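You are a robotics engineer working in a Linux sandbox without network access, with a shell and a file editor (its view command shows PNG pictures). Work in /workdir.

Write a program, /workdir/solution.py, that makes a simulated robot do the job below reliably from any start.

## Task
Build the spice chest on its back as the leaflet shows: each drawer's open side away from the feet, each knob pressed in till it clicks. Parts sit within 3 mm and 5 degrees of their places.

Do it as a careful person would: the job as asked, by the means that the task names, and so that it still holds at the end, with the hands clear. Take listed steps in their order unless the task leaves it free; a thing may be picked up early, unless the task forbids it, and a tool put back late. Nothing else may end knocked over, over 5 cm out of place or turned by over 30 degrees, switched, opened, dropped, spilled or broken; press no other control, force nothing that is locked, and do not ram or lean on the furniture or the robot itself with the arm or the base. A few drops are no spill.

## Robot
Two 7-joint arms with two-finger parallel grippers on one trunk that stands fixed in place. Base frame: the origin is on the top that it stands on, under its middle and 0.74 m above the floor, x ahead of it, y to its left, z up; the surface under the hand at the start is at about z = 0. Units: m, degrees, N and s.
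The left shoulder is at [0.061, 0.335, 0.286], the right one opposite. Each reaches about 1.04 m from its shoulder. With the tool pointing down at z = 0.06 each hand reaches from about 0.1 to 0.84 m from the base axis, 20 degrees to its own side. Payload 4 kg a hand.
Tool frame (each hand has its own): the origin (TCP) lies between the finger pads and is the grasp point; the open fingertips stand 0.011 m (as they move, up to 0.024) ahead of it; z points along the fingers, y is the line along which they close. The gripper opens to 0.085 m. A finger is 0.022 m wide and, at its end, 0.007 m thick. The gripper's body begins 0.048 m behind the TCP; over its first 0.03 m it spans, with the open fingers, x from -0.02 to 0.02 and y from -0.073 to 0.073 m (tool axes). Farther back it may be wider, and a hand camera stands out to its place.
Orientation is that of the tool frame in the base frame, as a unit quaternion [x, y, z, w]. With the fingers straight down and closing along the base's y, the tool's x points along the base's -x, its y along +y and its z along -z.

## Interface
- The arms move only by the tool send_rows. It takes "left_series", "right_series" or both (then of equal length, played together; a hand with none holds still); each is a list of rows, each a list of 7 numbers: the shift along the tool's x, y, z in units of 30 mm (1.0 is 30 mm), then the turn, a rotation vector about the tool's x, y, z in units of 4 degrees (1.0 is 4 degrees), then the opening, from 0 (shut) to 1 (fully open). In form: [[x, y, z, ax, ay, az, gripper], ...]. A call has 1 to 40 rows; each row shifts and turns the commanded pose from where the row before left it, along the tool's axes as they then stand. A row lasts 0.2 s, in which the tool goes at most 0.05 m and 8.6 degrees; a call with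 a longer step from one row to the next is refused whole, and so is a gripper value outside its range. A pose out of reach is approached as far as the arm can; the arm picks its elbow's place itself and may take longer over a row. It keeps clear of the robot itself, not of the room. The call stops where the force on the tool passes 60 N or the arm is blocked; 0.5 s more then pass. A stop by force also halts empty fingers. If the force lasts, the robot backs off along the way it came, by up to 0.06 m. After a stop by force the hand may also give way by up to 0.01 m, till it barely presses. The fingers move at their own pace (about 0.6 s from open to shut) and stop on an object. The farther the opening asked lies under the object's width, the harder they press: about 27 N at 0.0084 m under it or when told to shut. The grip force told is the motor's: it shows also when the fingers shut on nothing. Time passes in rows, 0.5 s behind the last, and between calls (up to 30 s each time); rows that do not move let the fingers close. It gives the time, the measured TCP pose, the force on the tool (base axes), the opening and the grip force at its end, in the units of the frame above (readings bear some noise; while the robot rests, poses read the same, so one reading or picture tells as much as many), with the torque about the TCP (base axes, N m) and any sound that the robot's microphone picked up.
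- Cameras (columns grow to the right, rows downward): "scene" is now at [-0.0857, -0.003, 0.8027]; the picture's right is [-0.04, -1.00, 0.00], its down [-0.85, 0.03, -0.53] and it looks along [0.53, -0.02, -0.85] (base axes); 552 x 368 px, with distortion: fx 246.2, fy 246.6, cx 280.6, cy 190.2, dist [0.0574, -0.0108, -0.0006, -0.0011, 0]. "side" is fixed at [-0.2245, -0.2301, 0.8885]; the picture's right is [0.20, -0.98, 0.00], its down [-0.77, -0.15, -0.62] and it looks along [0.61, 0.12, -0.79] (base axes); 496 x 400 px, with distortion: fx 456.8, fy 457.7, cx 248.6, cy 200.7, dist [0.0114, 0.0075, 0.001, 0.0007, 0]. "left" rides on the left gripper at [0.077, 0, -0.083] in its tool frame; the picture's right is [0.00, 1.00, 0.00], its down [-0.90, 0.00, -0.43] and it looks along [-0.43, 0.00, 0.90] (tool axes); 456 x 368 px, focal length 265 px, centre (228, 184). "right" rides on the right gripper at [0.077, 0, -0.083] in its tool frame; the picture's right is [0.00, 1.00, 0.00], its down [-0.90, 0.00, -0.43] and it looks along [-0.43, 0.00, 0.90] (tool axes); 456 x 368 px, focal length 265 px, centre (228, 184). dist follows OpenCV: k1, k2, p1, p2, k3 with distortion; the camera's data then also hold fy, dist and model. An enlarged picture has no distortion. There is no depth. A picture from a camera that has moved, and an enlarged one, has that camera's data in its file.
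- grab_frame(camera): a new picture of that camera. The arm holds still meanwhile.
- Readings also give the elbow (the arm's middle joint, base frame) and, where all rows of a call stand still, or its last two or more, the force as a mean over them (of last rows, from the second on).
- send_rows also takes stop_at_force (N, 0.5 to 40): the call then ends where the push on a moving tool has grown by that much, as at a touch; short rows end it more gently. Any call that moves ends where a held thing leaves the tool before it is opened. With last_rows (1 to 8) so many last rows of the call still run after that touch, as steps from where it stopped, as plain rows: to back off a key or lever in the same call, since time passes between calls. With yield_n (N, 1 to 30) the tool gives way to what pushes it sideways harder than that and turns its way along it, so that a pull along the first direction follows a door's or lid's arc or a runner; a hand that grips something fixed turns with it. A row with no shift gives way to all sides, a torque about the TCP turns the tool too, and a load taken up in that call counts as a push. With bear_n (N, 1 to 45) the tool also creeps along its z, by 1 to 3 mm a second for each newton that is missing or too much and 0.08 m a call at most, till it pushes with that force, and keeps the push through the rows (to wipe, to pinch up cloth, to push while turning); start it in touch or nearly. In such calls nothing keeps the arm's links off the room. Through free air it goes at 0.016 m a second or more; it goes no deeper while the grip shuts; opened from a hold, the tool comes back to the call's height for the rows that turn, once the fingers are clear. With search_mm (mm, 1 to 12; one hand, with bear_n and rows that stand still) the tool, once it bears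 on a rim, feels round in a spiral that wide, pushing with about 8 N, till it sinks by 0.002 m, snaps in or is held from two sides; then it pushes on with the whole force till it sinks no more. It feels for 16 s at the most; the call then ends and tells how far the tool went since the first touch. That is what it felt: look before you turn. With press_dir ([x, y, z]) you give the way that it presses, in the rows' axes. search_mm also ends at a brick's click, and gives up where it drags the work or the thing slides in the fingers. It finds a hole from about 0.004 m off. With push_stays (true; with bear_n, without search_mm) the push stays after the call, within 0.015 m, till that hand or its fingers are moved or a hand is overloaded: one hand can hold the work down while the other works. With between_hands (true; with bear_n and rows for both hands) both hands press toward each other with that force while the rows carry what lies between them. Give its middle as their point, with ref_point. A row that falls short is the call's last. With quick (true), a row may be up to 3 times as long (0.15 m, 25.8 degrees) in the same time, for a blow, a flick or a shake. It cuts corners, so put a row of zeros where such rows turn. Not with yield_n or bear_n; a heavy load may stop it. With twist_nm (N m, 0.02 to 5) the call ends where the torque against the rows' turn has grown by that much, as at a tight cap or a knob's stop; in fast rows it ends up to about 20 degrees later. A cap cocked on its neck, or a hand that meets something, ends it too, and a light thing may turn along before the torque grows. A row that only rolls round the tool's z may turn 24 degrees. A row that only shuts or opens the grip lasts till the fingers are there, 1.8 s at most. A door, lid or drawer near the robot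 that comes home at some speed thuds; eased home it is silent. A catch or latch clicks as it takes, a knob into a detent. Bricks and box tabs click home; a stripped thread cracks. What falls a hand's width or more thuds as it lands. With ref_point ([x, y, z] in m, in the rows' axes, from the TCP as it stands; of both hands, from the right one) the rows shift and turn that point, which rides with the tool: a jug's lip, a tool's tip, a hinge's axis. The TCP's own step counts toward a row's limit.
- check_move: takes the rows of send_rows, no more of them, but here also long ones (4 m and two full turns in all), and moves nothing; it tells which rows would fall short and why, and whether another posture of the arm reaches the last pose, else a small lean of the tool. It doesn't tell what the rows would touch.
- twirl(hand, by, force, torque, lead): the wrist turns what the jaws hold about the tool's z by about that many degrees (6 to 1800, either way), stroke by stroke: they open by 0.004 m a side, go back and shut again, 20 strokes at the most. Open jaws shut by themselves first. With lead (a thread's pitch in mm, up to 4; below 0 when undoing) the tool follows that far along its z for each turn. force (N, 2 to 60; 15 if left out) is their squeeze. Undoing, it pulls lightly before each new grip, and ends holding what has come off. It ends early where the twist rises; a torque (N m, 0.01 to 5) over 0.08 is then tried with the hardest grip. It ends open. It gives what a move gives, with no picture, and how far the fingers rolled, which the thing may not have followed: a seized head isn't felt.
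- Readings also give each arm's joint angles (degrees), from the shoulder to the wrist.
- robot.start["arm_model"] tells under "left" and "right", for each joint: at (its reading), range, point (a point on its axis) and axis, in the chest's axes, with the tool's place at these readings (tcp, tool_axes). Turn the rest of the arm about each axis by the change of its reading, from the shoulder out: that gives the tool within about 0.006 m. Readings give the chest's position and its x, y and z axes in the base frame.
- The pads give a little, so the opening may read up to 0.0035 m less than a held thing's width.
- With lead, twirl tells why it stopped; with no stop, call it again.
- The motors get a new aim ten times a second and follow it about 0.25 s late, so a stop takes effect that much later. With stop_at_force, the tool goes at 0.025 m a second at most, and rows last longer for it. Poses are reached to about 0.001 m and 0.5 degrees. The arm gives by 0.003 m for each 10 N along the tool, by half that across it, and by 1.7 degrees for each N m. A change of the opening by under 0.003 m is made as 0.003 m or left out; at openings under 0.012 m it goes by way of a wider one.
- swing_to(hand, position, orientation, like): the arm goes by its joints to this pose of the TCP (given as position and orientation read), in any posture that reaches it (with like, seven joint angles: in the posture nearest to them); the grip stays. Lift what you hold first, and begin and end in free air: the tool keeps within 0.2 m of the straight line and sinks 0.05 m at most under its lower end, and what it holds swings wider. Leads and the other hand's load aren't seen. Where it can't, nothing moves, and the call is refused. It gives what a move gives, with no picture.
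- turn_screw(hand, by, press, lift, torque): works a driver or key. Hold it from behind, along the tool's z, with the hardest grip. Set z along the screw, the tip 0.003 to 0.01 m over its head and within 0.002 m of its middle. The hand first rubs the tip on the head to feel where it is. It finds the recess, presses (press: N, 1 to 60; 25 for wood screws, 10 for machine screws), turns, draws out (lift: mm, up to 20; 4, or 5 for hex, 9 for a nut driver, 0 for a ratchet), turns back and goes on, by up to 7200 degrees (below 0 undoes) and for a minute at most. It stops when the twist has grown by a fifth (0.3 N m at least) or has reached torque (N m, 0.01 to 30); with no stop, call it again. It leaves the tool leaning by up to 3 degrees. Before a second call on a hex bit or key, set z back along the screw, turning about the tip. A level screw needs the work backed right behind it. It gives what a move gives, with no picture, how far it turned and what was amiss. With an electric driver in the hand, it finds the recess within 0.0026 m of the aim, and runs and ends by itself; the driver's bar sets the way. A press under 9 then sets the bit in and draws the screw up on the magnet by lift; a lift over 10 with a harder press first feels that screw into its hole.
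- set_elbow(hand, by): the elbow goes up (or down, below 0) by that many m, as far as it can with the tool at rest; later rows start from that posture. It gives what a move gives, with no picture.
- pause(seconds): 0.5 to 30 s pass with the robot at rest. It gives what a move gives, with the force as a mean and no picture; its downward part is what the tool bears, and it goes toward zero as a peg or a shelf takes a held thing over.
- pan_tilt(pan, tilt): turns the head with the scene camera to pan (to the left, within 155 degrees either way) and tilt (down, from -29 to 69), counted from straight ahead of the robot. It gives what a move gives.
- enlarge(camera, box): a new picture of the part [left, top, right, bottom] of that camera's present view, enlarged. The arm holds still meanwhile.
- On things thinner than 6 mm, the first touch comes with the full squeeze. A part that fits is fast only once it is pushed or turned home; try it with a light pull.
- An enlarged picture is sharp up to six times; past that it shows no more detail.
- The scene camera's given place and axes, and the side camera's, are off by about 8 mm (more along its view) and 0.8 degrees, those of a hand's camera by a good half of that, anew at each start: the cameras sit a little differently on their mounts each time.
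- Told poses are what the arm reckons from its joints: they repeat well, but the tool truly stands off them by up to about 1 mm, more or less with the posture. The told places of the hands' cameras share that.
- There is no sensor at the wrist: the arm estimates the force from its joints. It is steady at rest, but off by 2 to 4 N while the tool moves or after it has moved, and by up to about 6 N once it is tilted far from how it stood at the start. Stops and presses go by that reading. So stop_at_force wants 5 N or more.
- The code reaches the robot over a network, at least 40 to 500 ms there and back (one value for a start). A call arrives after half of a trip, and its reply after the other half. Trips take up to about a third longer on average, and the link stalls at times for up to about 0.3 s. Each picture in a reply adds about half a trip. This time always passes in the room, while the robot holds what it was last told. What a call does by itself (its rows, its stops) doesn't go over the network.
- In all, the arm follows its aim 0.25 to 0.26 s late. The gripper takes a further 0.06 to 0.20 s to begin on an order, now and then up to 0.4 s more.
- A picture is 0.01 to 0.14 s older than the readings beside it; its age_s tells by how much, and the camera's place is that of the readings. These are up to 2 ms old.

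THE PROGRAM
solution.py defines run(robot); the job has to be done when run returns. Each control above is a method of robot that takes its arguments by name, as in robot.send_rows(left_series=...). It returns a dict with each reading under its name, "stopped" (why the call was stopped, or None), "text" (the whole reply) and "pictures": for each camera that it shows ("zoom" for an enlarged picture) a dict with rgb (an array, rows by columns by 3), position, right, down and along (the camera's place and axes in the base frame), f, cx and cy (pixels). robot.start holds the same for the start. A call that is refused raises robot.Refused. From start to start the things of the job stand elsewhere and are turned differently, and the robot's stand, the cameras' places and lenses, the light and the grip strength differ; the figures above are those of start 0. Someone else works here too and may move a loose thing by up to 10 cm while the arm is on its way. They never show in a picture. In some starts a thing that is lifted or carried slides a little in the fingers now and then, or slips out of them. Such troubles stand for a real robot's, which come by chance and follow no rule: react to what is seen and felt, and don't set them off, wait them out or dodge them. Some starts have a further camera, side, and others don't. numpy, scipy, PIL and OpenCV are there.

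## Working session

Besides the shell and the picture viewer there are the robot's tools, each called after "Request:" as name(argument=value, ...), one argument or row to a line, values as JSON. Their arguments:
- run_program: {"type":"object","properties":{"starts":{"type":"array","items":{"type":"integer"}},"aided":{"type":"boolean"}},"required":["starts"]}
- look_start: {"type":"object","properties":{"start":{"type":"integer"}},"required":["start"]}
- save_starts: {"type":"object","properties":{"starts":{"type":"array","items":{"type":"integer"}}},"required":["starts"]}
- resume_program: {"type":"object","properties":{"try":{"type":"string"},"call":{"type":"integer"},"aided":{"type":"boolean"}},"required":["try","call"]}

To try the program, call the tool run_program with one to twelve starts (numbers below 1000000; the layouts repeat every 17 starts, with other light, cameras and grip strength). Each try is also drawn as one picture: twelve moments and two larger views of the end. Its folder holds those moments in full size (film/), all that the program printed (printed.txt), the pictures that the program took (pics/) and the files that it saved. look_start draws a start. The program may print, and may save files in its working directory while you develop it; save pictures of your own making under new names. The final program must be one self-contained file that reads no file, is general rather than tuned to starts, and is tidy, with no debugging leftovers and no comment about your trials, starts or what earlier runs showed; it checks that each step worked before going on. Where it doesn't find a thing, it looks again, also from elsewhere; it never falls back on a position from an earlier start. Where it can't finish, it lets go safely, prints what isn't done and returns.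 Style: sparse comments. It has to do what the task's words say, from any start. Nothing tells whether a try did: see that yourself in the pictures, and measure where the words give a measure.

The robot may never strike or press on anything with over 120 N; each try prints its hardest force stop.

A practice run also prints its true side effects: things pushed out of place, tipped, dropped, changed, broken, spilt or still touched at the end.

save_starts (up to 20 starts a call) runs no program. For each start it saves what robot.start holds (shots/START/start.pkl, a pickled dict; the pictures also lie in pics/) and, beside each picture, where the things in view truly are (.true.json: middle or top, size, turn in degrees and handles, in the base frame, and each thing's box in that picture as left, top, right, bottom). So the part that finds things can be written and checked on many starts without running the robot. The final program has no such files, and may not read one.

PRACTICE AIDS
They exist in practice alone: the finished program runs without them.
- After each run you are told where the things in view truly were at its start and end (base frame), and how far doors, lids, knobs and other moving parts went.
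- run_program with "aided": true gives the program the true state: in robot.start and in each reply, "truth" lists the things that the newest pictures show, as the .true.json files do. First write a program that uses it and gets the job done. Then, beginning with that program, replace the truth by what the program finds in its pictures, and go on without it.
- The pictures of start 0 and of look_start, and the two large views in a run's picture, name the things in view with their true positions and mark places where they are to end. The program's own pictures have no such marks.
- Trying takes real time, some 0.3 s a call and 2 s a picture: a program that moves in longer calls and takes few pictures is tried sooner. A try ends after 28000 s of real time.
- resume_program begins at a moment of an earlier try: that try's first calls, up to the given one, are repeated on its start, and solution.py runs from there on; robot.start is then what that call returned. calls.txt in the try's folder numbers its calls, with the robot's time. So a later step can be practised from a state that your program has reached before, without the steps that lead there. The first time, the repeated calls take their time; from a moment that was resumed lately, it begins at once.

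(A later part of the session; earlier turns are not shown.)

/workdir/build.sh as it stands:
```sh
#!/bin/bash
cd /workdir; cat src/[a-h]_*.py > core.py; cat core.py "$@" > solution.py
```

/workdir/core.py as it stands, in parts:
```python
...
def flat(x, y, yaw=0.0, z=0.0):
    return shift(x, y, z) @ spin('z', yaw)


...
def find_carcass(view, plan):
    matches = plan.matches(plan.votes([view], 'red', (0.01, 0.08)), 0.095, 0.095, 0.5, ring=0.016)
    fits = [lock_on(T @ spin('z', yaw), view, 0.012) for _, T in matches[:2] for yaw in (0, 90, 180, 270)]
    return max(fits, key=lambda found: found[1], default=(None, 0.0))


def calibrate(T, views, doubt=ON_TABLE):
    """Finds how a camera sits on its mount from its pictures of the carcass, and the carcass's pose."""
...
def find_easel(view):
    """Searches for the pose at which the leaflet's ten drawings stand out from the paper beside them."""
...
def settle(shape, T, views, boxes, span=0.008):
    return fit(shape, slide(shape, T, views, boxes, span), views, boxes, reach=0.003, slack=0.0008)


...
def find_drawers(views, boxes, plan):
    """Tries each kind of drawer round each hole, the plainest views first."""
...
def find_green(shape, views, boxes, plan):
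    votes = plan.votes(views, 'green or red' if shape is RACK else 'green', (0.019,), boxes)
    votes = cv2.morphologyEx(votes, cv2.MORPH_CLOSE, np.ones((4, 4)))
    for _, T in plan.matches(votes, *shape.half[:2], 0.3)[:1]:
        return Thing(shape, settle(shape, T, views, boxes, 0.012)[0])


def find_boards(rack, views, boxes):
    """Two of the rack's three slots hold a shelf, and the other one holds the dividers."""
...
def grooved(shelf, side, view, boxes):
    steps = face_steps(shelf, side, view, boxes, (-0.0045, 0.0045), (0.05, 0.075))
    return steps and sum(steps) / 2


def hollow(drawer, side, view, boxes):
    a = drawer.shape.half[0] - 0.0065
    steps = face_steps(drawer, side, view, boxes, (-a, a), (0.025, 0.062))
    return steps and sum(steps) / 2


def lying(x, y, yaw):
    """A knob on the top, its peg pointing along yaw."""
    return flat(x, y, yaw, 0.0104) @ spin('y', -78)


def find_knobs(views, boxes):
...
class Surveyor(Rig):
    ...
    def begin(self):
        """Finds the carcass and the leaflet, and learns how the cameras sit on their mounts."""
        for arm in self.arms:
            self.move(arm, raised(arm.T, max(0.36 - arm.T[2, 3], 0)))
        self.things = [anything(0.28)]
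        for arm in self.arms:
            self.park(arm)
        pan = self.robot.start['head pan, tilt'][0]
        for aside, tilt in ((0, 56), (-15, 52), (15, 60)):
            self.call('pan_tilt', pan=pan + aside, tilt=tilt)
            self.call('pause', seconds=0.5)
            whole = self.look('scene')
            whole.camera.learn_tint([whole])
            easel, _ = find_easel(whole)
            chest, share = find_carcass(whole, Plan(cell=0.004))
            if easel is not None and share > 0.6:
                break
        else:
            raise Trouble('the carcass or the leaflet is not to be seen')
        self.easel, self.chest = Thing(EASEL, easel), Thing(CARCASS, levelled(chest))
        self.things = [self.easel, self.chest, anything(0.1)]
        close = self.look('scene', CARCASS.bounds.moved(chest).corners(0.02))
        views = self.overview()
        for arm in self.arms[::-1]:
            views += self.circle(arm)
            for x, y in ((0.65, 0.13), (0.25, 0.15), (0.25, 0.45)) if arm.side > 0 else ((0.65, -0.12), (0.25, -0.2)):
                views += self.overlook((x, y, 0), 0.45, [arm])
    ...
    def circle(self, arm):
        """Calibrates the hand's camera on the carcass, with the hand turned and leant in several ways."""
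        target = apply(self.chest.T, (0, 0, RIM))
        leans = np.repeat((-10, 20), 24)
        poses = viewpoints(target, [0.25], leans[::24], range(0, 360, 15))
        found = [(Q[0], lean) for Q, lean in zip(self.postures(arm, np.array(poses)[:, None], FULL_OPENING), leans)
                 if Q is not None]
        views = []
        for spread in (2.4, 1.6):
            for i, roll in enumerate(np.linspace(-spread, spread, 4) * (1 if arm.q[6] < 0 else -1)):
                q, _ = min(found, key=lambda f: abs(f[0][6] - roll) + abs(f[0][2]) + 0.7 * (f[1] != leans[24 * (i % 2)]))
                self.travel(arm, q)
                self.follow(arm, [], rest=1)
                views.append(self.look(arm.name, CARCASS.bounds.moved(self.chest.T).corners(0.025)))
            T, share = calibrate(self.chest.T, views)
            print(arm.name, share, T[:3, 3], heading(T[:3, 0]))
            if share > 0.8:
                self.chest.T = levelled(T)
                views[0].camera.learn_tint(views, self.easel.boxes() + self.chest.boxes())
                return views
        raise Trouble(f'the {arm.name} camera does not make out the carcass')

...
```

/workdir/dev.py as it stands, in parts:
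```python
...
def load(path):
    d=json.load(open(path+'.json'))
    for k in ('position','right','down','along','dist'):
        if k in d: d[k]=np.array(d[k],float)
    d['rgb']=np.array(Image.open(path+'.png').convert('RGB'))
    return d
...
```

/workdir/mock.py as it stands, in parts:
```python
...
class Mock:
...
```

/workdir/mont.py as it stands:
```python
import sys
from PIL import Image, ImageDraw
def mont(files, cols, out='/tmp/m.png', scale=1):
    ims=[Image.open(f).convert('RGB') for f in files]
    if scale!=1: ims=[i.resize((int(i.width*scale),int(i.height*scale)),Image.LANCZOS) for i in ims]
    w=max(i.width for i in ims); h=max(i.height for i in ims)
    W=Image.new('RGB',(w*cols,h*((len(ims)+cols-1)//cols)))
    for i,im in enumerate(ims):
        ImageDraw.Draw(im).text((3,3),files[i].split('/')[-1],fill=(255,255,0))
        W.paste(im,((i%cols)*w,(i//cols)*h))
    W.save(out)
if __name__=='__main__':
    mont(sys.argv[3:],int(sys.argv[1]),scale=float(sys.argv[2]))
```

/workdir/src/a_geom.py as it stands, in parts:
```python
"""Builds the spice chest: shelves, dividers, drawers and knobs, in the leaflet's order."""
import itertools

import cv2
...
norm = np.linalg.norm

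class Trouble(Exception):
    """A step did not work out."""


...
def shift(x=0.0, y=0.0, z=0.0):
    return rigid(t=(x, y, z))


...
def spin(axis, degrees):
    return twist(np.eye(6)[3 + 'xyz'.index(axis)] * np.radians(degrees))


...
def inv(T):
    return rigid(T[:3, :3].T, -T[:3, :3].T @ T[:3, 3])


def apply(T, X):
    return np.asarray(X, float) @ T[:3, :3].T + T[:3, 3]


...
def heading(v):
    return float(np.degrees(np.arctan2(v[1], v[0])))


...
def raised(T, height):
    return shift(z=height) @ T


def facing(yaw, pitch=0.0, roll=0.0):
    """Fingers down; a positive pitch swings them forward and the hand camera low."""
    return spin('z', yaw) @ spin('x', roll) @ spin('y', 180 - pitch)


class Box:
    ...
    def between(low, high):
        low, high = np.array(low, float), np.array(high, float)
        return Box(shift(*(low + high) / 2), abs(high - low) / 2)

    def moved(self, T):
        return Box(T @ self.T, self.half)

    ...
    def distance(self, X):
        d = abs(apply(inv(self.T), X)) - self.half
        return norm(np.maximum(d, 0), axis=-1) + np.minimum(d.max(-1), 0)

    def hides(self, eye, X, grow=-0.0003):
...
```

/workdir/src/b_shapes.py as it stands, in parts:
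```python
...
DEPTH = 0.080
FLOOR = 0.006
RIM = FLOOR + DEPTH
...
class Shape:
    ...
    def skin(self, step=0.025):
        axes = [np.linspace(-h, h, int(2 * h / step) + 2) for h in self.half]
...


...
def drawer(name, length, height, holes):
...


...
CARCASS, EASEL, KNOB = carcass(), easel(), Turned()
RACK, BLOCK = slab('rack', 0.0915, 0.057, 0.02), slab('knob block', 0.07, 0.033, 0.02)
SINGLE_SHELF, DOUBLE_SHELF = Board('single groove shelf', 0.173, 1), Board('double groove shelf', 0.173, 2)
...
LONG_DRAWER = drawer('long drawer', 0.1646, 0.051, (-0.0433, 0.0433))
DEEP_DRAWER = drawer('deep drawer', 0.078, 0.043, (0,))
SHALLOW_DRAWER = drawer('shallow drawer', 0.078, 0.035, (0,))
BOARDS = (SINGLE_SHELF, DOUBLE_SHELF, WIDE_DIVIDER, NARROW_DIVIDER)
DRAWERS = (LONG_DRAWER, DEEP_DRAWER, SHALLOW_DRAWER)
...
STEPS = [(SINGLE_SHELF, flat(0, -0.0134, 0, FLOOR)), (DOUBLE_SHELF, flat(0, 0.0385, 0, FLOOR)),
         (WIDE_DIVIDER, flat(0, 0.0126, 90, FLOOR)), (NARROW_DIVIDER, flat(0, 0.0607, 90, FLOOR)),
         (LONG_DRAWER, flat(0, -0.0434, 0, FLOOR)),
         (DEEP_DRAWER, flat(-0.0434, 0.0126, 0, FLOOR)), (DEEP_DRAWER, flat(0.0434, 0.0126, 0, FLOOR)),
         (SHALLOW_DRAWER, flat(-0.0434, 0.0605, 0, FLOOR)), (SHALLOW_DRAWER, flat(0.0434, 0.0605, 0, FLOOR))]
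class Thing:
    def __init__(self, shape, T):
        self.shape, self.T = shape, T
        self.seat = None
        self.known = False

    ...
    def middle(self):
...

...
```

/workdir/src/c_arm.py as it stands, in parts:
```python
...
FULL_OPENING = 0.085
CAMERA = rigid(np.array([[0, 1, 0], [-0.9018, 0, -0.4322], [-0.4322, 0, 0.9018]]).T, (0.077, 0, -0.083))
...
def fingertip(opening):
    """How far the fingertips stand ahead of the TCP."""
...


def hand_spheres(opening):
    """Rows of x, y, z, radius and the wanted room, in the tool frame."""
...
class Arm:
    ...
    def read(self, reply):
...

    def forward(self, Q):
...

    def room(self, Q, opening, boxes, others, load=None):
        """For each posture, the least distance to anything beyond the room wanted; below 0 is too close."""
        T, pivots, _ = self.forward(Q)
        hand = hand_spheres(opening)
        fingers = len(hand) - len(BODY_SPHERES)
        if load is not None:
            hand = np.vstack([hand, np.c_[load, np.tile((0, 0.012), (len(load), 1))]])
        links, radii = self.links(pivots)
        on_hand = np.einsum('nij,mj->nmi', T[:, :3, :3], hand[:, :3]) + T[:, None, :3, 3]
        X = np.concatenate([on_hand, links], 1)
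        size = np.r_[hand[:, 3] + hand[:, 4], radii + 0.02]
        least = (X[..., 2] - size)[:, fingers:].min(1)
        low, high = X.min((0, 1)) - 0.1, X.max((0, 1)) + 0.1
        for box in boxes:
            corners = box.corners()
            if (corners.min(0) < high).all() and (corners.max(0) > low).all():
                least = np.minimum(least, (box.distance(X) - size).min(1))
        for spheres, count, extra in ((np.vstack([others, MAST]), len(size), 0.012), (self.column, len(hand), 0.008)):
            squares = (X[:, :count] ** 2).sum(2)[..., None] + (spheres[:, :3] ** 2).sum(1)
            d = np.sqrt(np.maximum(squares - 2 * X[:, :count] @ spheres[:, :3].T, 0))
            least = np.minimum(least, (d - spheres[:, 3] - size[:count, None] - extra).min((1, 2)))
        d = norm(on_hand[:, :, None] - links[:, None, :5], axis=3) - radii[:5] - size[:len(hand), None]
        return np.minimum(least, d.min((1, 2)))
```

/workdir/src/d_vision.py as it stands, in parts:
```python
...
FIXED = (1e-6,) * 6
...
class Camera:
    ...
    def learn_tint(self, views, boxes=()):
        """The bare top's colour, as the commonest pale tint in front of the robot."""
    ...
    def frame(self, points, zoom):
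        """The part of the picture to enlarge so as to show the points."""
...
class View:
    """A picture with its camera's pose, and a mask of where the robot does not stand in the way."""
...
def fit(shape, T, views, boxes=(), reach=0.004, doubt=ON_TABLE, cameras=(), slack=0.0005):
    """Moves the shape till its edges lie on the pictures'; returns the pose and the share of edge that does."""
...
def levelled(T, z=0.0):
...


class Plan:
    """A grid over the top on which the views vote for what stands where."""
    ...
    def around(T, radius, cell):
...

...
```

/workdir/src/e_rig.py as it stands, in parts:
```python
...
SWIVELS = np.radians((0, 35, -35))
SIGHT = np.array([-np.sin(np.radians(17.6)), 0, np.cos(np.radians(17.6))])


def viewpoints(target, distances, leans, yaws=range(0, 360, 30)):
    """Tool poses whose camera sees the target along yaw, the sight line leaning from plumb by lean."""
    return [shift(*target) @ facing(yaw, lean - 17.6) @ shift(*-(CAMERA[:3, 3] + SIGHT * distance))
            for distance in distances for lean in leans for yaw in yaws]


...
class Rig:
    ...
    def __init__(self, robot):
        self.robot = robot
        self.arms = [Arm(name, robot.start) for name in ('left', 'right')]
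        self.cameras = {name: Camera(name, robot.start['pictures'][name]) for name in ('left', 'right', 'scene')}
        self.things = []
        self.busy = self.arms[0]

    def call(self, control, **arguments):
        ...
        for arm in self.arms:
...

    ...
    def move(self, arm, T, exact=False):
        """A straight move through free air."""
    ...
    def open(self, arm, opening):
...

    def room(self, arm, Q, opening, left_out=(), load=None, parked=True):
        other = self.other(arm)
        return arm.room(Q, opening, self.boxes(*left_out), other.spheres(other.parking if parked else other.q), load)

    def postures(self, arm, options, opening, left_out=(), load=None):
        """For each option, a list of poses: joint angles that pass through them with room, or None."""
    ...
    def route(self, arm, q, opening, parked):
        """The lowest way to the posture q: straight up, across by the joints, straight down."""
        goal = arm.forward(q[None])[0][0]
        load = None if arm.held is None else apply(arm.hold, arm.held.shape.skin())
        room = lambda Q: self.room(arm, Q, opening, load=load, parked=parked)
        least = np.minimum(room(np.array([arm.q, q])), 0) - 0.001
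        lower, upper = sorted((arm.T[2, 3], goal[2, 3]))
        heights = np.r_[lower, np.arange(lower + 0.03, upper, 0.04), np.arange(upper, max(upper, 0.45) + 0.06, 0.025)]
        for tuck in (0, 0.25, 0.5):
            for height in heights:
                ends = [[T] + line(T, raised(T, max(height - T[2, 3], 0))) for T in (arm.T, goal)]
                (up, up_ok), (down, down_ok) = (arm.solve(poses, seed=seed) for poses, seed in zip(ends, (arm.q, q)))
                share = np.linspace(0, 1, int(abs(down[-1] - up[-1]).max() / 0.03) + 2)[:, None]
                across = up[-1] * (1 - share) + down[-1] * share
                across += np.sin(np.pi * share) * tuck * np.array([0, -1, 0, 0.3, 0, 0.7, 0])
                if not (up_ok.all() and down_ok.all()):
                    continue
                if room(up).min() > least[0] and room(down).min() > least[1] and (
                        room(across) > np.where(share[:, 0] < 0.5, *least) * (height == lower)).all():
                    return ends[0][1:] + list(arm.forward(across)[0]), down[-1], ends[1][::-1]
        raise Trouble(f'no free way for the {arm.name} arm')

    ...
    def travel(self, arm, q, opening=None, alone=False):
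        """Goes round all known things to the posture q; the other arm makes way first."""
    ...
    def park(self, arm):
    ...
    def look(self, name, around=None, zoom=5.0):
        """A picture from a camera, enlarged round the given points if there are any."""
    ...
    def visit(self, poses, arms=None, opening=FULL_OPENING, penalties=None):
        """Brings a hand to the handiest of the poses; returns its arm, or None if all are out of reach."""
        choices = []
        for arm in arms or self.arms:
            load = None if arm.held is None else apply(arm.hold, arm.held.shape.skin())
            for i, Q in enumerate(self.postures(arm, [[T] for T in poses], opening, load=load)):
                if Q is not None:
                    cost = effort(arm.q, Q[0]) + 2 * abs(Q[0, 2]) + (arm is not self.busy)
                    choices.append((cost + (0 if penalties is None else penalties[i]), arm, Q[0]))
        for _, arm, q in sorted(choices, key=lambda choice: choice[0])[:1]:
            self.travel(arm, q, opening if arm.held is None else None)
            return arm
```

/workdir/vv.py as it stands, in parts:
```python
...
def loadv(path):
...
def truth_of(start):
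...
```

```bash
cd /workdir && python - <<'E'
p='src/a_geom.py'; s=open(p).read()
s=s.replace("import itertools\n","import collections\nimport itertools\n")
s=s.replace('''class Trouble(Exception):
    """A step did not work out."""
''','''class Trouble(Exception):
    """A step did not work out."""
''')
open(p,'w').write(s)

p='src/e_rig.py'; s=open(p).read()
s=s.replace('''        self.things = []
        self.busy''','''        self.things = []
        self.unknown = [Box.between((0.1, -0.8, 0), (1.2, 0.9, 0.28))]
        self.busy''')
s=s.replace('''        return arm.room(Q, opening, self.boxes(*left_out), other.spheres(other.parking if parked else other.q), load)''',
'''        boxes = self.boxes(*left_out) + self.unknown
        return arm.room(Q, opening, boxes, other.spheres(other.parking if parked else other.q), load)''')
s=s.replace('''def viewpoints(target''','''ANYTHING = Box.between((-0.5, -0.9, 0), (1.2, 0.9, 0.094))


def viewpoints(target''').replace("np.cos(np.radians(17.6))])\n\n\nANYTHING","np.cos(np.radians(17.6))])\nANYTHING")
s=s.replace('''        load = None if arm.held is None else apply(arm.hold, arm.held.shape.skin())
        room = lambda Q: self.room(arm, Q, opening, load=load, parked=parked)
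''','''        room = lambda Q: self.room(arm, Q, opening, load=arm.load(), parked=parked)
''')
s=s.replace('''                if not (up_ok.all() and down_ok.all()):
                    continue
''','''                if not (up_ok.all() and down_ok.all()) or arm.lowest(across) < ANYTHING.half[2] * 2 + 0.005:
                    continue
''')
s=s.replace('''        load = None if arm.held is None else apply(arm.hold, arm.held.shape.skin())
        room = self.room(arm, np.linspace(arm.q, q, 9), arm.opening, load=load, parked=False)''','''        room = self.room(arm, np.linspace(arm.q, q, 9), arm.opening, load=arm.load(), parked=False)''')
s=s.replace('''            load = None if arm.held is None else apply(arm.hold, arm.held.shape.skin())
            for i, Q in enumerate(self.postures(arm, [[T] for T in poses], opening, load=load)):''','''            for i, Q in enumerate(self.postures(arm, [[T] for T in poses], opening, load=arm.load())):''')
s=s.replace('''        choices = []
        for arm in arms or self.arms:''','''        choices = []
        for arm in (arms or self.arms) if len(poses) else ():''')
open(p,'w').write(s)

p='src/c_arm.py'; s=open(p).read()
s=s.replace('''    def room(self, Q, opening, boxes''','''    def load(self):
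        """Points on what the hand holds, in the tool frame."""
        return np.zeros((0, 3)) if self.held is None else apply(self.hold, self.held.shape.skin())

    def lowest(self, Q):
        """How low the hand and its load get in these postures."""
        spheres = np.vstack([hand_spheres(self.opening)[:, :4], np.pad(self.load(), ((0, 0), (0, 1)))])
        rows = self.forward(Q)[0][:, 2]
        return (rows[:, :3] @ spheres[:, :3].T + rows[:, 3:] - spheres[:, 3]).min()

    def room(self, Q, opening, boxes''')
open(p,'w').write(s)
E
cat > src/g_survey.py <<'E'


# ---------------------------------------------------------------- finding the kit

QUARTERS = [Box.between((x0, y0, 0), (x1, y1, 0.09)).corners()
            for x0, x1 in ((-0.1, 0.42), (0.36, 0.95)) for y0, y1 in ((-0.45, 0.12), (0.06, 0.66))]
LOOKOUTS = [(0, -0.12), (0, 0.12), (0.2, 0.25), (0.2, -0.22), (0.15, 0.55), (0.45, 0.45), (0.45, 0.15), (0.45, -0.12),
            (0.4, -0.42), (0.75, -0.25), (0.8, 0.05), (0.72, 0.35), (0.22, 0), (0.1, -0.52), (-0.08, 0.5)]


class Surveyor(Rig):
    def begin(self):
        """Finds the carcass and the leaflet, and learns how the cameras sit on their mounts."""
        for arm in self.arms:
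            self.move(arm, raised(arm.T, max(0.36 - arm.T[2, 3], 0)))
        for arm in self.arms:
            self.park(arm)
        pan = self.robot.start['head pan, tilt'][0]
        for aside, tilt in ((0, 56), (-15, 52), (15, 60)):
            self.call('pan_tilt', pan=pan + aside, tilt=tilt)
            self.call('pause', seconds=0.5)
            whole = self.look('scene')
            whole.camera.learn_tint([whole])
            easel, _ = find_easel(whole)
            chest, share = find_carcass(whole, Plan(cell=0.004))
            if easel is not None and share > 0.6:
                break
        else:
            raise Trouble('the carcass or the leaflet is not to be seen')
        self.easel, self.chest = Thing(EASEL, easel), Thing(CARCASS, levelled(chest))
        self.things, self.unknown = [self.easel, self.chest], [ANYTHING]
        close = self.look('scene', CARCASS.bounds.moved(chest).corners(0.02))
        views = [self.look('scene', corners) for corners in QUARTERS]
        for arm in self.arms[::-1]:
            views += self.circle(arm)
            for x, y in ((0.65, 0.13), (0.25, 0.15), (0.25, 0.45)) if arm.side > 0 else ((0.65, -0.12), (0.25, -0.2)):
                views += self.overlook((x, y, 0), 0.45, [arm])
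        calibrate(self.chest.T, [close], FIXED)
        self.easel.T = fit(EASEL, levelled(easel), views, reach=0.012, doubt=(0.01, 0.01, 0.001, 0.005, 0.005, 0.03))[0]
        return views

    def circle(self, arm):
        """Calibrates the hand's camera on the carcass, with the hand turned, leant and set off in several ways."""
        target = apply(self.chest.T, (0, 0, RIM))
        ways = [(-10, 0), (20, 0.08), (-10, 0), (20, -0.08)]
        options = []
        for lean, aside in ways:
            poses = [[T @ shift(y=aside)] for T in viewpoints(target, [0.25], [lean], range(0, 360, 15))]
            options.append([Q[0] for Q in self.postures(arm, poses, FULL_OPENING) if Q is not None])
        views = []
        for spread in (2.4, 1.6):
            for own, roll in zip(options, np.linspace(-spread, spread, 4) * (1 if arm.q[6] < 0 else -1)):
                misfit = lambda q: abs(q[6] - roll) + abs(q[2]) + 0.7 * all(q is not other for other in own)
                self.travel(arm, min(sum(options, []), key=misfit))
                views.append(self.look(arm.name, CARCASS.bounds.moved(self.chest.T).corners(0.025)))
            T, share = calibrate(self.chest.T, views)
            if share > 0.8:
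                self.chest.T = levelled(T)
                views[0].camera.learn_tint(views, self.boxes())
                return views
        raise Trouble(f'the {arm.name} camera does not make out the carcass')

    def overlook(self, target, distance, arms=None):
        poses = viewpoints(target, [distance], [0, 15, 30, 45])
        arm = self.visit(poses, arms, penalties=np.repeat([0, 1, 2, 4], len(poses) // 4))
        return [self.look(arm.name)] if arm else []

    def face(self, thing, side, around, height, steep):
        """A close picture of one long face of a thing, or None if no hand's camera can see it."""
        shape, yaw = thing.shape, heading(thing.T[:3, 0])
        probes = apply(thing.T, [(x * min(shape.half[0], 0.03), side * shape.half[1], height) for x in (-1, 1)])
        boxes, poses, penalties = self.boxes(thing), [], []
        for lean, turn in itertools.product((steep, steep - 10, steep + 15, -steep + 8), range(-45, 46, 15)):
            T = viewpoints(probes.mean(0), [0.23], [lean], [yaw - 90 * side * np.sign(lean) + turn])[0]
            if not any(box.hides(apply(T, CAMERA[:3, 3]), probes).any() for box in boxes):
                poses.append(T)
                penalties.append(abs(turn) / 20 + (lean != steep))
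        arm = self.visit(poses, penalties=penalties)
        return arm and self.look(arm.name, around.corners(0.012))

    def loose(self, *shapes):
        return [thing for thing in self.things if thing.shape in shapes and thing.seat is None]

    def notice(self, views):
        """Takes note of the drawers and knobs in the views that are not yet known."""
        if sum(thing.shape in DRAWERS for thing in self.things) < 5:
            self.things += find_drawers(views, self.boxes(), Plan(cell=0.002))
        self.things += find_knobs(views, self.boxes())

    def hunt(self, what, found, near=None):
        """Looks from one place after another till the test is met."""
        spots = LOOKOUTS if near is None else [near[:2]] + sorted(LOOKOUTS, key=lambda spot: norm(spot - near[:2]))
        unknown, self.unknown = self.unknown, [ANYTHING]
        try:
            for spot in spots:
                if not found():
                    self.notice(self.overlook((*spot, 0), 0.36))
        finally:
            self.unknown = unknown
        if not found():
            raise Trouble(f'{what} is not to be found')

    def find_rack(self, views):
        """Finds the rack and tells the boards in it."""
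        rack = find_green(RACK, views, self.boxes(), Plan())
        for spot in [None] * 3 + LOOKOUTS:
            views = self.overlook(rack.middle if rack else (*(spot or LOOKOUTS[-3]), 0), 0.33)
            rack = find_green(RACK, views, self.boxes(), Plan()) if views else None
            if rack:
                boards, share = find_boards(rack.T, views, self.boxes() + rack.boxes())
                if share > 0.5:
                    self.things += [rack] + boards
                    return self.tell_shelves(rack)
        raise Trouble('the rack with its boards is not to be found')

    def tell_shelves(self, rack):
        """The shelf with a plain face has a single groove; its frame is turned to face the groove."""
        shelves = self.loose(SINGLE_SHELF, DOUBLE_SHELF)
        for shelf, side in itertools.product(sorted(shelves, key=lambda each: norm(each.middle - rack.middle)), (1, -1)):
            view = self.face(shelf, side, shelf.shape.bounds.moved(shelf.T), 0.06, 24)
            if view:
                T, share = settle(shelf.shape, levelled(shelf.T, FLOOR), [view], self.boxes(shelf), 0.006)
                depth = grooved(Thing(shelf.shape, T), side, view, self.boxes(shelf))
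                print('   groove', side, share, depth)
                if share > 0.6 and depth is not None and depth < 0.08:
                    shelf.shape, shelf.T = SINGLE_SHELF, T @ spin('z', 180 * (side > 0))
                    return
        raise Trouble('the shelves cannot be told apart')

    def tell_drawer(self, drawer):
        """Checks the drawer's kind and turns its frame to face the open side; False if it is not there."""
        base = self.busy.base - drawer.middle
        first = 1 if drawer.T[:3, 1] @ base > 0 else -1
        for side in (first, -first):
            view = self.face(drawer, side, drawer.shape.bounds.moved(drawer.T), 0.04, 32)
            if view:
                boxes = self.boxes(drawer)
                kinds = [LONG_DRAWER] if drawer.shape is LONG_DRAWER else [DEEP_DRAWER, SHALLOW_DRAWER]
                fits = [(*settle(shape, levelled(drawer.T), [view], boxes), shape) for shape in kinds]
                T, share, shape = max(fits, key=lambda each: each[1])
                if share < 0.7:
                    return False
                drawer.shape, drawer.T = shape, T
                depth = hollow(drawer, side, view, boxes)
                print('   hollow', shape.name, side, share, depth)
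                if depth is not None and not 0.06 < depth < 0.15:
                    drawer.T, drawer.known = T @ spin('z', 180 * ((side > 0) != (depth > 0.1))), True
                    return True
        raise Trouble(f'the open side of a {drawer.shape.name} is not to be seen')

    def take_stock(self):
        views = self.begin()
        self.things += find_drawers(views, self.boxes(), Plan(cell=0.002))
        block = find_green(BLOCK, views, self.boxes(), Plan())
        self.things += [block] if block else []
        self.find_rack(views)
        self.things += find_knobs(views, self.boxes())
        self.hunt('a drawer', lambda: len(self.loose(*DRAWERS)) >= 5)
        self.unknown = []
E
cat > src/h_grip.py <<'E'


# ---------------------------------------------------------------- choosing how to take a part

Grip = collections.namedtuple('Grip', 'cost T hold width opening')
HOVER = 0.06
RELEASE = 0.007


def upright_grips(shape):
    """Grips on the top of a standing part; each with the tool's pose in the part's frame."""
    depth = 0.02 if shape in BOARDS else 0.015
    for yaw, pitch, roll, offset in itertools.product((0, 90, 180, 270), (0, 15, -15, 30, -30, 45, -45), (0, 10, -10),
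                                                      (0, 0.03, -0.03, 0.05, -0.05)):
        span, width = shape.half[1::-1] * (1, 2) if yaw % 180 else shape.half[:2] * (1, 2)
        if width < 0.08 and (not offset or span > 0.08) and not (roll and (shape in BOARDS or yaw % 180)):
            sine = np.sin(np.radians(pitch))
            tip = spin('z', yaw) @ shift(0.008 * sine - offset, 0, DEPTH - depth + 0.003 * abs(sine))
            T, unrolled = (tip @ facing(0, pitch, angle) @ shift(z=-fingertip(width)) for angle in (roll, 0))
            # A shelf taken toward its end shows that end to the hand's camera.
            aside = abs(offset - 0.03 * bool(shape in BOARDS and span > 0.08))
            cost = abs(pitch) / 15 + abs(roll) / 2 + aside / 0.015 + 2 * bool(yaw % 180)
            yield Grip(cost, T, inv(unrolled), width, min(width + (0.03 if roll else 0.02), FULL_OPENING))


def knob_grips():
    """Grips across the head of a lying knob; a hand that leans back from the peg can then set it upright."""
    for lean, yaw, roll in itertools.product((48, 40, 55, 32, 15, 0, -20, -40), (180, 0), (0, 8, -8, 15, -15)):
        angle = np.radians(lean)
        low = 0.005 * np.clip(lean / 25, -1, 1)
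        ahead = (0.0084 - (0.011 - abs(low)) * abs(np.sin(angle)) - 0.02 * np.sin(np.radians(abs(roll)))) / np.cos(angle)
        if ahead > 0.0025:
            T = spin('y', 78) @ facing(180, -lean) @ shift(low, 0, min(ahead, 0.008) - fingertip(0.02)) @ spin('z', yaw - 180)
            yield Grip(abs(lean - 45) / 20 + abs(roll) / 6 + 3 * (yaw == 0), spin('z', roll) @ T, inv(T), 0.02, 0.034)


def grips_of(shape):
    return list(knob_grips() if shape is KNOB else upright_grips(shape))


def alike(shape, T):
    """The poses in which the part looks the same."""
    turns = range(0, 360, 15) if shape is KNOB else (0, 180) if shape in BOARDS[1:] else (0,)
    return [T @ spin('z', turn) for turn in turns]


class Planner(Surveyor):
    def reachable(self, arm, pairs, left_out=()):
        """For each pair of a part's pose and a grip, the posture from which to take it, or None."""
        found = [None] * len(pairs)
        for opening in {grip.opening for _, grip in pairs}:
            chosen = [i for i, (_, grip) in enumerate(pairs) if grip.opening == opening]
            tools = [pairs[i][0] @ pairs[i][1].T for i in chosen]
            paths = [[T @ shift(z=-HOVER), T @ shift(z=-HOVER / 2), T, raised(T, 0.05), raised(T, 0.125)] for T in tools]
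            for i, Q in zip(chosen, self.postures(arm, paths, opening, left_out)):
                found[i] = None if Q is None else Q[0]
        return found

    def picks(self, thing):
        grips, picks = grips_of(thing.shape), []
        T = lying(*thing.T[:2, 3], heading(-thing.T[:3, 2])) if thing.shape is KNOB else thing.T
        for arm in self.arms:
            for grip, q in zip(grips, self.reachable(arm, [(T, grip) for grip in grips])):
                if q is not None:
                    picks.append((grip.cost + abs(q[2]) + 0.5 * (arm is not self.busy), arm, grip, q))
        return sorted(picks, key=lambda pick: pick[0])

    def shortfall(self, thing, tool, width):
        """How far above its place the hand has to let go of the part for want of room, or None if too far."""
        hand = hand_spheres(width + RELEASE)
        rises = np.arange(0, 0.005 if thing.shape is KNOB else 0.034, 0.002)
        X = apply(tool, hand[:, :3]) + rises[:, None, None] * (0, 0, 1)
        room = np.min([X[..., 2]] + [box.distance(X) for box in self.boxes(thing)], axis=0) - hand[:, 3] - hand[:, 4]
        return next((rise for rise, least in zip(rises, room.min(1)) if least > 0), None)

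    def landings(self, arm, thing, hold, width, goals):
        """The goals to which the part so held can be brought: cost, goal, and the posture above it."""
        options = []
        for goal in goals:
            T = goal @ inv(hold)
            rise = self.shortfall(thing, T, width)
            if rise is not None:
                above = 0.11 - (goal @ thing.shape.bounds.T)[2, 3] + thing.shape.half[2] + 0.05 * (thing.shape is KNOB)
                options.append((rise, goal, [raised(T, above), raised(T, (above + rise) / 2), raised(T, rise)]))
        paths = self.postures(arm, [path for _, _, path in options], width + RELEASE, (thing,)) if options else []
        return sorted(((rise / 0.01 + abs(Q[0, 2]) + 0.1 * abs(Q[0, 6]) + 0.3 * abs(Q[0, 4]), goal, Q[0])
                       for (rise, goal, _), Q in zip(options, paths) if Q is not None), key=lambda each: each[0])

    def direct(self, thing, picks, goals):
        """The best pick that can also be landed at one of the goals."""
        best, landings = (np.inf, None), {}
        for cost, arm, grip, q in picks:
            if cost < best[0]:
                key = arm, grip.hold.tobytes()
                if key not in landings:
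                    landings[key] = self.landings(arm, thing, grip.hold, grip.width, goals)
                for extra, goal, _ in landings[key][:1]:
                    best = min(best, (cost + extra, (arm, grip, q, goal)), key=lambda each: each[0])
        return best

    def free_spots(self, thing):
        """Places on the top, within the ground that the kit covers, with room round them; the roomiest first."""
        spots = np.stack(np.meshgrid(np.arange(0.15, 0.7, 0.03), np.arange(-0.45, 0.6, 0.03), 0.01), -1).reshape(-1, 3)
        spots = spots[[cv2.pointPolygonTest(self.ground, spot[:2].tolist(), False) > 0 for spot in spots]]
        room = np.min([box.distance(spots) for box in self.boxes(thing)] + [norm(spots - arm.base, axis=1) - 0.12
                                                                              for arm in self.arms], axis=0)
        room -= norm(thing.shape.half[:2])
        chosen = []
        for i in np.argsort(0.1 * norm(spots - self.chest.middle, axis=1) - np.minimum(room, 0.09)):
            if room[i] > 0.025 and all(norm(spots[i] - spot) > 0.08 for spot in chosen):
                chosen.append(spots[i])
        return chosen[:8]

    def stopovers(self, thing, goals):
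        """Poses on the top from which the part can be brought to a goal with a good grip."""
        make = lying if thing.shape is KNOB else flat
        poses = [make(x, y, yaw) for x, y, _ in self.free_spots(thing) for yaw in range(0, 360, 45)]
        grips = sorted(grips_of(thing.shape), key=lambda grip: grip.cost)[:3]
        usable = np.zeros(len(poses), bool)
        for arm, grip in itertools.product(self.arms, grips):
            if poses and self.landings(arm, thing, grip.hold, grip.width, goals):
                usable |= [q is not None for q in self.reachable(arm, [(T, grip) for T in poses], (thing,))]
        return [T for T, good in zip(poses, usable) if good]

    def plan(self, thing, goals):
        """How to take the part, and a stopover on the top if that is wanted to change the grip."""
        picks = self.picks(thing)
        cost, way = self.direct(thing, picks, goals)
        if way and cost < min(picks[0][0] + 6, 9):
            return way[:3], None
        other_cost, other = self.direct(thing, picks[:12], self.stopovers(thing, goals))
        if other and (not way or other_cost < cost - 2 and not thing.relaid):
            return other[:3], other[3]
        if way:
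            return way[:3], None
        raise Trouble(f'no hand can take a {thing.shape.name} to its place')
E
sed -i 's/        self.known = False/        self.known = self.relaid = False/' src/b_shapes.py
python - <<'E'
p='/workdir/src/g_survey.py'; s=open(p).read()
s=s.replace("""        self.unknown = []
""","""        self.unknown = []
        corners = [thing.middle for thing in self.things] + [arm.base for arm in self.arms]
        self.ground = cv2.convexHull(np.array(corners, np.float32)[:, :2])
""")
open(p,'w').write(s)
E
./build.sh; python - <<'E'
import json,glob
d=json.load(open(glob.glob('/workdir/shots/0/pics/*scene.true.json')[0]))
print(d.keys()); print([t for t in d['things'] if 'knob' in t['name']][:2]); print({t['name'] for t in d['things']})
E
grep -h -i "sound\|click\|heard" -r runs/00[3-6]*/printed.txt | head -5
```

```text
dict_keys(['time_s', 'things'])
[{'name': 'turned walnut knob', 'centre': [0.327, -0.124, 0.008], 'size': [0.02, 0.02, 0.032], 'yaw': -148.0, 'tilt': 78, 'foot_top_z': [-0.007, 0.024], 'box': [308, 201, 317, 207]}, {'name': 'turned walnut knob', 'centre': [0.136, -0.179, 0.008], 'size': [0.02, 0.02, 0.032], 'yaw': -98.0, 'tilt': 78, 'foot_top_z': [-0.007, 0.024], 'box': [332, 253, 341, 262]}]
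{'double groove shelf', 'shallow drawer box', 'narrow divider', 'turned walnut knob', 'wide divider', 'spice chest carcass', 'deep drawer box', 'long drawer box', 'single groove shelf'}
```

```bash
cd /workdir && cat > t_plan.py <<'E'
from mock import *
from vv import truth_of
import time,sys
def world(st):
    m=Mock(st); s=Planner(m); truth=truth_of(st); rng=np.random.default_rng(st)
    v=View(m.start['pictures']['scene'],s.cameras['scene'],np.zeros((0,4)))
    E,_=find_easel(v); s.things=[Thing(EASEL,levelled(E))] if E is not None else []; s.unknown=[]
    seen=set()
    for t in truth:
        T=flat(*t['centre'][:2],t['yaw']); n=t['name']
        if 'carcass' in n: s.chest=Thing(CARCASS,T); s.things.append(s.chest)
        elif 'turned' in n: s.things.append(Thing(KNOB,lying(*t['centre'][:2],rng.uniform(0,360))))
        for sh in BOARDS+DRAWERS:
            if n.startswith(sh.name): s.things.append(Thing(sh,raised(T,FLOOR*(sh in BOARDS))))
        if 'single' in n: s.things.append(Thing(RACK,T))
    s.ground=cv2.convexHull(np.array([t.middle for t in s.things]+[a.base for a in s.arms],np.float32)[:,:2])
    return m,s
def show(s,th,goals):
    t0=time.time()
    try:
        (arm,g,q),stop=s.plan(th,goals); s.busy=arm
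        return f"{th.shape.name[:2]}:{arm.name[0]}{g.cost:.1f}{'' if stop is None else '*'}"
    except Trouble as e: return f"{th.shape.name[:2]}:FAIL{th.middle[:2].round(2)}"
if __name__=='__main__':
  for st in map(int,sys.argv[1:]):
    m,s=world(st); out=[]; t0=time.time()
    for shape,seat in STEPS:
        th=s.loose(shape)[0]; out.append(show(s,th,alike(shape,s.chest.T@seat))); th.seat=seat; th.T=s.chest.T@seat
    for shape,seat in STEPS:
        for x in shape.holes:
            if not s.loose(KNOB): continue
            th=s.loose(KNOB)[0]; k=seat@shift(x,0,DEPTH+.016); out.append(show(s,th,alike(KNOB,s.chest.T@k))); th.seat=k; th.T=s.chest.T@k
    print(st,*out,round(time.time()-t0),'s',flush=True)
E
export OPENBLAS_NUM_THREADS=1; (python t_plan.py 0 1 2 3 4 5 6 7 8 > /tmp/a & python t_plan.py 9 10 11 12 13 14 15 16 > /tmp/b; wait); cat /tmp/a /tmp/b
```

```text
Traceback (most recent call last):
  File "/workdir/t_plan.py", line 26, in <module>
    m,s=world(st); out=[]; t0=time.time()
        ~~~~~^^^^
  File "/workdir/t_plan.py", line 16, in world
    s.ground=cv2.convexHull(np.array([t.middle for t in s.things]+[a.base for a in s.arms],np.float32)[:,:2])
             ~~~~~~~~~~~~~~^^^^^^^^^^^^^^^^^^^^^^^^^^^^^^^^^^^^^^^^^^^^^^^^^^^^^^^^^^^^^^^^^^^^^^^^^^^^^^^^^^
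cv2.error: OpenCV(4.12.0) /io/opencv/modules/imgproc/src/convhull.cpp:143: error: (-215:Assertion failed) total >= 0 && (depth == CV_32F || depth == CV_32S) in function 'convexHull'

Traceback (most recent call last):
  File "/workdir/t_plan.py", line 26, in <module>
    m,s=world(st); out=[]; t0=time.time()
        ~~~~~^^^^
  File "/workdir/t_plan.py", line 16, in world
    s.ground=cv2.convexHull(np.array([t.middle for t in s.things]+[a.base for a in s.arms],np.float32)[:,:2])
             ~~~~~~~~~~~~~~^^^^^^^^^^^^^^^^^^^^^^^^^^^^^^^^^^^^^^^^^^^^^^^^^^^^^^^^^^^^^^^^^^^^^^^^^^^^^^^^^^
cv2.error: OpenCV(4.12.0) /io/opencv/modules/imgproc/src/convhull.cpp:143: error: (-215:Assertion failed) total >= 0 && (depth == CV_32F || depth == CV_32S) in function 'convexHull'
```

```bash
cd /workdir && sed -i 's/cv2.convexHull(np.array(corners, np.float32)\[:, :2\])/cv2.convexHull(np.array(corners)[:, :2].astype(np.float32))/' src/g_survey.py && sed -i 's/,np.float32)\[:,:2\])/)[:,:2].astype(np.float32))/' t_plan.py && ./build.sh; export OPENBLAS_NUM_THREADS=1; (python t_plan.py 0 1 2 3 4 5 6 7 8 > /tmp/a & python t_plan.py 9 10 11 12 13 14 15 16 > /tmp/b; wait); cat /tmp/a /tmp/b
```

```text
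0 si:l0.0 do:l0.0 wi:l0.0 na:l0.0 lo:l6.0 de:r0.0 de:l2.0 sh:l0.0 sh:r0.0 kn:l1.5 kn:l4.8* kn:l0.2 kn:l0.2 kn:r1.5 kn:l3.6 5 s
1 si:l0.0 do:l0.0 wi:l0.0 na:l0.0 lo:l1.0 de:r5.0 de:r0.0 sh:r0.0 sh:r5.0 kn:r2.2 kn:l0.1 kn:l2.2 kn:l0.7 kn:r0.1 kn:r0.1 4 s
2 si:l0.0 do:l1.0 wi:l1.0 na:l1.0 lo:l0.0 de:r0.0 de:r0.0 sh:r0.0 sh:r0.0 kn:l3.6 kn:r1.5 kn:l1.5 kn:l3.2* kn:l0.1 kn:l0.1 6 s
3 si:l0.0 do:l0.0 wi:l0.0 na:l0.0 lo:r0.0 de:r0.0 de:r0.0 sh:r0.0 sh:r0.0 kn:l3.6 kn:l2.2 kn:l0.1 kn:l0.1 kn:l1.5 kn:r6.6 5 s
4 si:l0.0 do:l0.0 wi:l0.0 na:l0.0 lo:r0.0 de:r0.0 de:r0.0 sh:r0.0 sh:r0.0 kn:l0.1 kn:l1.5 kn:FAIL[0.18 0.31] kn:FAIL[0.1 0.4] kn:l0.1 kn:l2.8 7 s
5 si:l0.0 do:l0.0 wi:l0.0 na:l0.0 lo:l0.0 de:l0.0 de:l0.0 sh:l0.0 sh:l0.0 kn:l0.1 kn:r2.2* kn:l1.5 kn:r0.1 kn:l2.2 kn:l0.5 6 s
6 si:l0.0 do:l0.0 wi:r0.0 na:r0.0 lo:r2.0 de:l0.0 de:l0.0 sh:r0.0 sh:r0.0 kn:r1.5 kn:r0.2 kn:FAIL[0.13 0.35] kn:r0.2 kn:r0.5 kn:l0.2 6 s
7 si:l0.0 do:l0.0 wi:l0.0 na:l0.0 lo:r0.0 de:l0.0 de:l0.0 sh:r0.0 sh:r0.0 kn:FAIL[0.13 0.3 ] kn:r0.1 kn:r2.8 kn:r1.5 kn:r0.2 kn:r2.2 5 s
8 si:l0.0 do:l0.0 wi:r0.0 na:r0.0 lo:l0.0 de:l0.0 de:r0.0 sh:r0.0 sh:r0.0 kn:r1.5 kn:r0.2 kn:r0.1 kn:r2.2 kn:l3.6 kn:r4.8 4 s
9 si:l0.0 do:l0.0 wi:l0.0 na:l0.0 lo:r1.0 de:r0.0 de:l3.0* sh:l1.0 sh:l5.0 kn:l0.1 kn:FAIL[ 0.38 -0.25] kn:l1.5 kn:l2.0 kn:l0.2 kn:r2.2 6 s
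10 si:l0.0 do:l0.0 wi:l0.0 na:l0.0 lo:l0.0 de:r0.0 de:r0.0 sh:r0.0 sh:l0.0 kn:l0.5 kn:FAIL[0.43 0.34] kn:r3.2* kn:r0.1 kn:l0.1 kn:FAIL[0.14 0.29] 9 s
11 si:l0.0 do:l0.0 wi:l0.0 na:l0.0 lo:r0.0 de:r3.0 de:r0.0 sh:r2.0 sh:l4.0 kn:l1.5 kn:l0.1 kn:l0.2 kn:l0.7 kn:l2.2* kn:r1.5 6 s
12 si:l1.0 do:l0.0 wi:l1.0 na:l1.0 lo:r0.0 de:r0.0 de:r0.0 sh:r0.0 sh:r0.0 kn:l4.2* kn:l4.8 kn:FAIL[0.14 0.33] kn:l0.2 kn:l4.2* kn:l4.8 10 s
13 si:l0.0 do:l0.0 wi:l0.0 na:l0.0 lo:l0.0 de:l0.0 de:r0.0 sh:r0.0 sh:r0.0 kn:l2.0 kn:FAIL[0.15 0.23] kn:l0.1 kn:r2.2 kn:r0.1 kn:l3.2* 7 s
14 si:l0.0 do:l0.0 wi:l0.0 na:l0.0 lo:r0.0 de:r0.0 de:r0.0 sh:r0.0 sh:r0.0 kn:l0.1 kn:r2.8 kn:l0.1 kn:l0.1 kn:l0.1 kn:l2.2 4 s
15 si:l0.0 do:l0.0 wi:l0.0 na:l0.0 lo:r0.0 de:r0.0 de:r0.0 sh:l0.0 sh:l0.0 kn:l0.7 kn:l0.1 kn:l0.1 kn:r4.8 kn:l4.8 4 s
16 si:l0.0 do:l0.0 wi:l0.0 na:l0.0 lo:r0.0 de:r0.0 de:r0.0 sh:r0.0 sh:r0.0 kn:l0.1 kn:l0.1 kn:l1.5 kn:FAIL[0.41 0.28] kn:r2.2* kn:l4.8 7 s
```

```bash
cd /workdir && python - <<'E'
p='src/h_grip.py'; s=open(p).read()
s=s.replace("Grip = collections.namedtuple('Grip', 'cost T hold width opening')","Grip = collections.namedtuple('Grip', 'cost T hold width opening rough', defaults=(False,))")
i=s.index("def knob_grips"); j=s.index("def grips_of")
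s=s[:i]+'''def knob_grips():
    """Grips on a lying knob. Those across its head can set it upright; the skew ones only serve to shift it."""
    across = itertools.product((48, 40, 55, 32, 15, 0, -20, -40), (0, 8, -8, 15, -15), [0])
    skewed = itertools.product((0, 15, -15, 30, -30, 45, -45), [0], (20, -20, 40, -40, 65, -65, 90))
    for (lean, roll, skew), flip in itertools.product(list(across) + list(skewed), (0, 180)):
        (sine, rolled, skewing), low = abs(np.sin(np.radians((lean, roll, skew)))), 0.005 * np.clip(lean / 25, -1, 1)
        ahead = (0.0084 - (0.011 - abs(low)) * sine - 0.02 * rolled) / np.cos(np.radians(lean))
        width = 0.02 + 0.012 * skewing
        if ahead > 0.0025:
            T = spin('y', 78) @ shift(0.009 * skewing ** 2) @ facing(180 + skew, -lean)
            T = T @ shift(low, 0, min(ahead, 0.008) - fingertip(width)) @ spin('z', flip)
            cost = 5 + abs(lean) / 30 + skewing if skew else abs(lean - 45) / 20 + abs(roll) / 6 + 3 * bool(flip)
            yield Grip(cost, spin('z', roll) @ T, inv(T), width, width + 0.014, bool(skew))


'''+s[j:]
s=s.replace("cost, way = self.direct(thing, picks, goals)","cost, way = self.direct(thing, [pick for pick in picks if not pick[2].rough], goals)")
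s=s.replace("self.direct(thing, picks[:12], self.stopovers(thing, goals))","self.direct(thing, picks, self.stopovers(thing, goals))")
open(p,'w').write(s)
E
cat > t_plan2.py <<'E'
from t_plan import *
for st in map(int,sys.argv[1:]):
    m,s=world(st); out=[]; t0=time.time()
    for shape,seat in STEPS:
        th=s.loose(shape)[0]; th.seat=seat; th.T=s.chest.T@seat
    for th in s.loose(KNOB):
        T0=th.T; line_=''
        for yaw in range(0,360,30):
            th.T=lying(*(T0[:2,3]-0.009*np.array([np.cos(np.radians(yaw)),np.sin(np.radians(yaw))])),yaw); p=s.picks(th)
            line_+='.' if p and not p[0][2].rough else 'r' if p else 'X'
        th.T=T0
        if line_!='.'*12: print(st,T0[:2,3].round(3),line_,flush=True)
E
./build.sh; export OPENBLAS_NUM_THREADS=1; (python t_plan2.py 0 1 2 3 4 5 6 7 8 > /tmp/a & python t_plan2.py 9 10 11 12 13 14 15 16 > /tmp/b; wait); cat /tmp/a /tmp/b
```

```text
0 [ 0.136 -0.179] .r.......r..
1 [0.335 0.092] ...r....r...
3 [0.205 0.392] ....rr.....r
3 [0.126 0.238] ....Xr.r..Xr
4 [0.176 0.312] XXXXXXXXXXXX
4 [0.094 0.397] rrXXrrr...rr
5 [0.135 0.55 ] rr....rrr..r
5 [0.129 0.576] rrr..rrr....
6 [0.135 0.339] XXrrr...rrrr
7 [0.133 0.302] rrrr....rrrX
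7 [0.104 0.015] r...........
8 [0.187 0.298] .........r..
8 [ 0.085 -0.018] r.....r.....
8 [0.158 0.003] ...rr.r..r..
9 [ 0.386 -0.26 ] ....rrr.rrrr
9 [ 0.406 -0.238] r.rrrr...rrr
10 [0.131 0.454] ..r..r......
10 [0.426 0.332] rrrr.....rr.
10 [0.133 0.281] XXX.XXXXXXXX
12 [0.143 0.368] rrrrrr....rr
12 [0.14  0.319] XXXXXX...Xrr
12 [0.406 0.341] .rr.......r.
13 [0.143 0.234] ..rrr.rrrrX.
13 [0.377 0.262] r....r......
14 [0.2   0.386] .r..rr.....r
14 [0.512 0.316] ....rrXrr...
15 [0.198 0.369] rrr.rrr....r
15 [0.14 0.16] ....r...r...
16 [0.414 0.271] XXXrXr.rXrXX
16 [0.15  0.224] ..r.r.....r.
```

```bash
cd /workdir && cat > /tmp/r.py <<'E'
import sys; sys.path.insert(0,'/workdir')
from t_plan import *
from vv import loadv
np.set_printoptions(suppress=True,linewidth=170,precision=3)
# true headings from stored views
for run in ['008_start4','008_start6','008_start12','008_start14','008_start3']:
    d,c,V=loadv('/workdir/runs/'+run); st=int(run.split('start')[1]); m,s=world(st)
    S=[v for v in V[2:] if v.tag=='survey']
    c['scene'].learn_tint(V[:1]); 
    for n,W in (('right',V[6:10]),('left',V[12:16])): c[n].learn_tint(W,s.boxes())
    K=find_knobs(S,s.boxes(*s.loose(KNOB)))
    print(st,[(k.middle[:2].round(3).tolist(),round(heading(-k.T[:3,2])),round(heading(-k.T[:3,2])-min(truth_of(st),key=lambda t:norm(k.middle[:2]-t['centre'][:2]))['yaw'])%360) for k in K])
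E
python /tmp/r.py; python mont.py 2 2 shots/4/pics/000_scene.png shots/10/pics/000_scene.png shots/12/pics/000_scene.png shots/16/pics/000_scene.png
```

```text
4 [([0.437, 0.444], 149, 51), ([0.098, 0.397], -106, 52), ([0.126, 0.51], -142, 47), ([0.123, 0.596], 169, 48), ([0.177, 0.325], 6, 51), ([0.191, 0.633], 0, 50), ([0.525, -0.091], 11, 340)]
6 [([0.419, 0.186], -32, 52), ([0.38, 0.324], 120, 49), ([0.078, 0.139], -22, 51), ([0.364, 0.193], -95, 52), ([0.093, 0.2], 45, 52), ([0.133, 0.335], -91, 231)]
12 [([0.145, 0.366], -131, 51), ([0.439, 0.261], 143, 50), ([0.103, 0.466], 161, 50), ([0.141, 0.318], -174, 52), ([0.407, 0.34], -157, 54), ([0.425, 0.384], -56, 50)]
14 [([0.201, 0.385], -15, 52), ([0.511, 0.317], 65, 49), ([0.127, 0.202], -6, 53), ([0.458, 0.389], -141, 52), ([0.171, 0.608], 71, 53), ([0.075, 0.517], -130, 49)]
3 [([0.455, 0.369], 24, 51), ([0.126, 0.237], -56, 53), ([0.302, 0.625], 85, 60), ([0.182, 0.593], -33, 50), ([0.132, 0.537], -174, 50), ([0.204, 0.391], 82, 310)]
```

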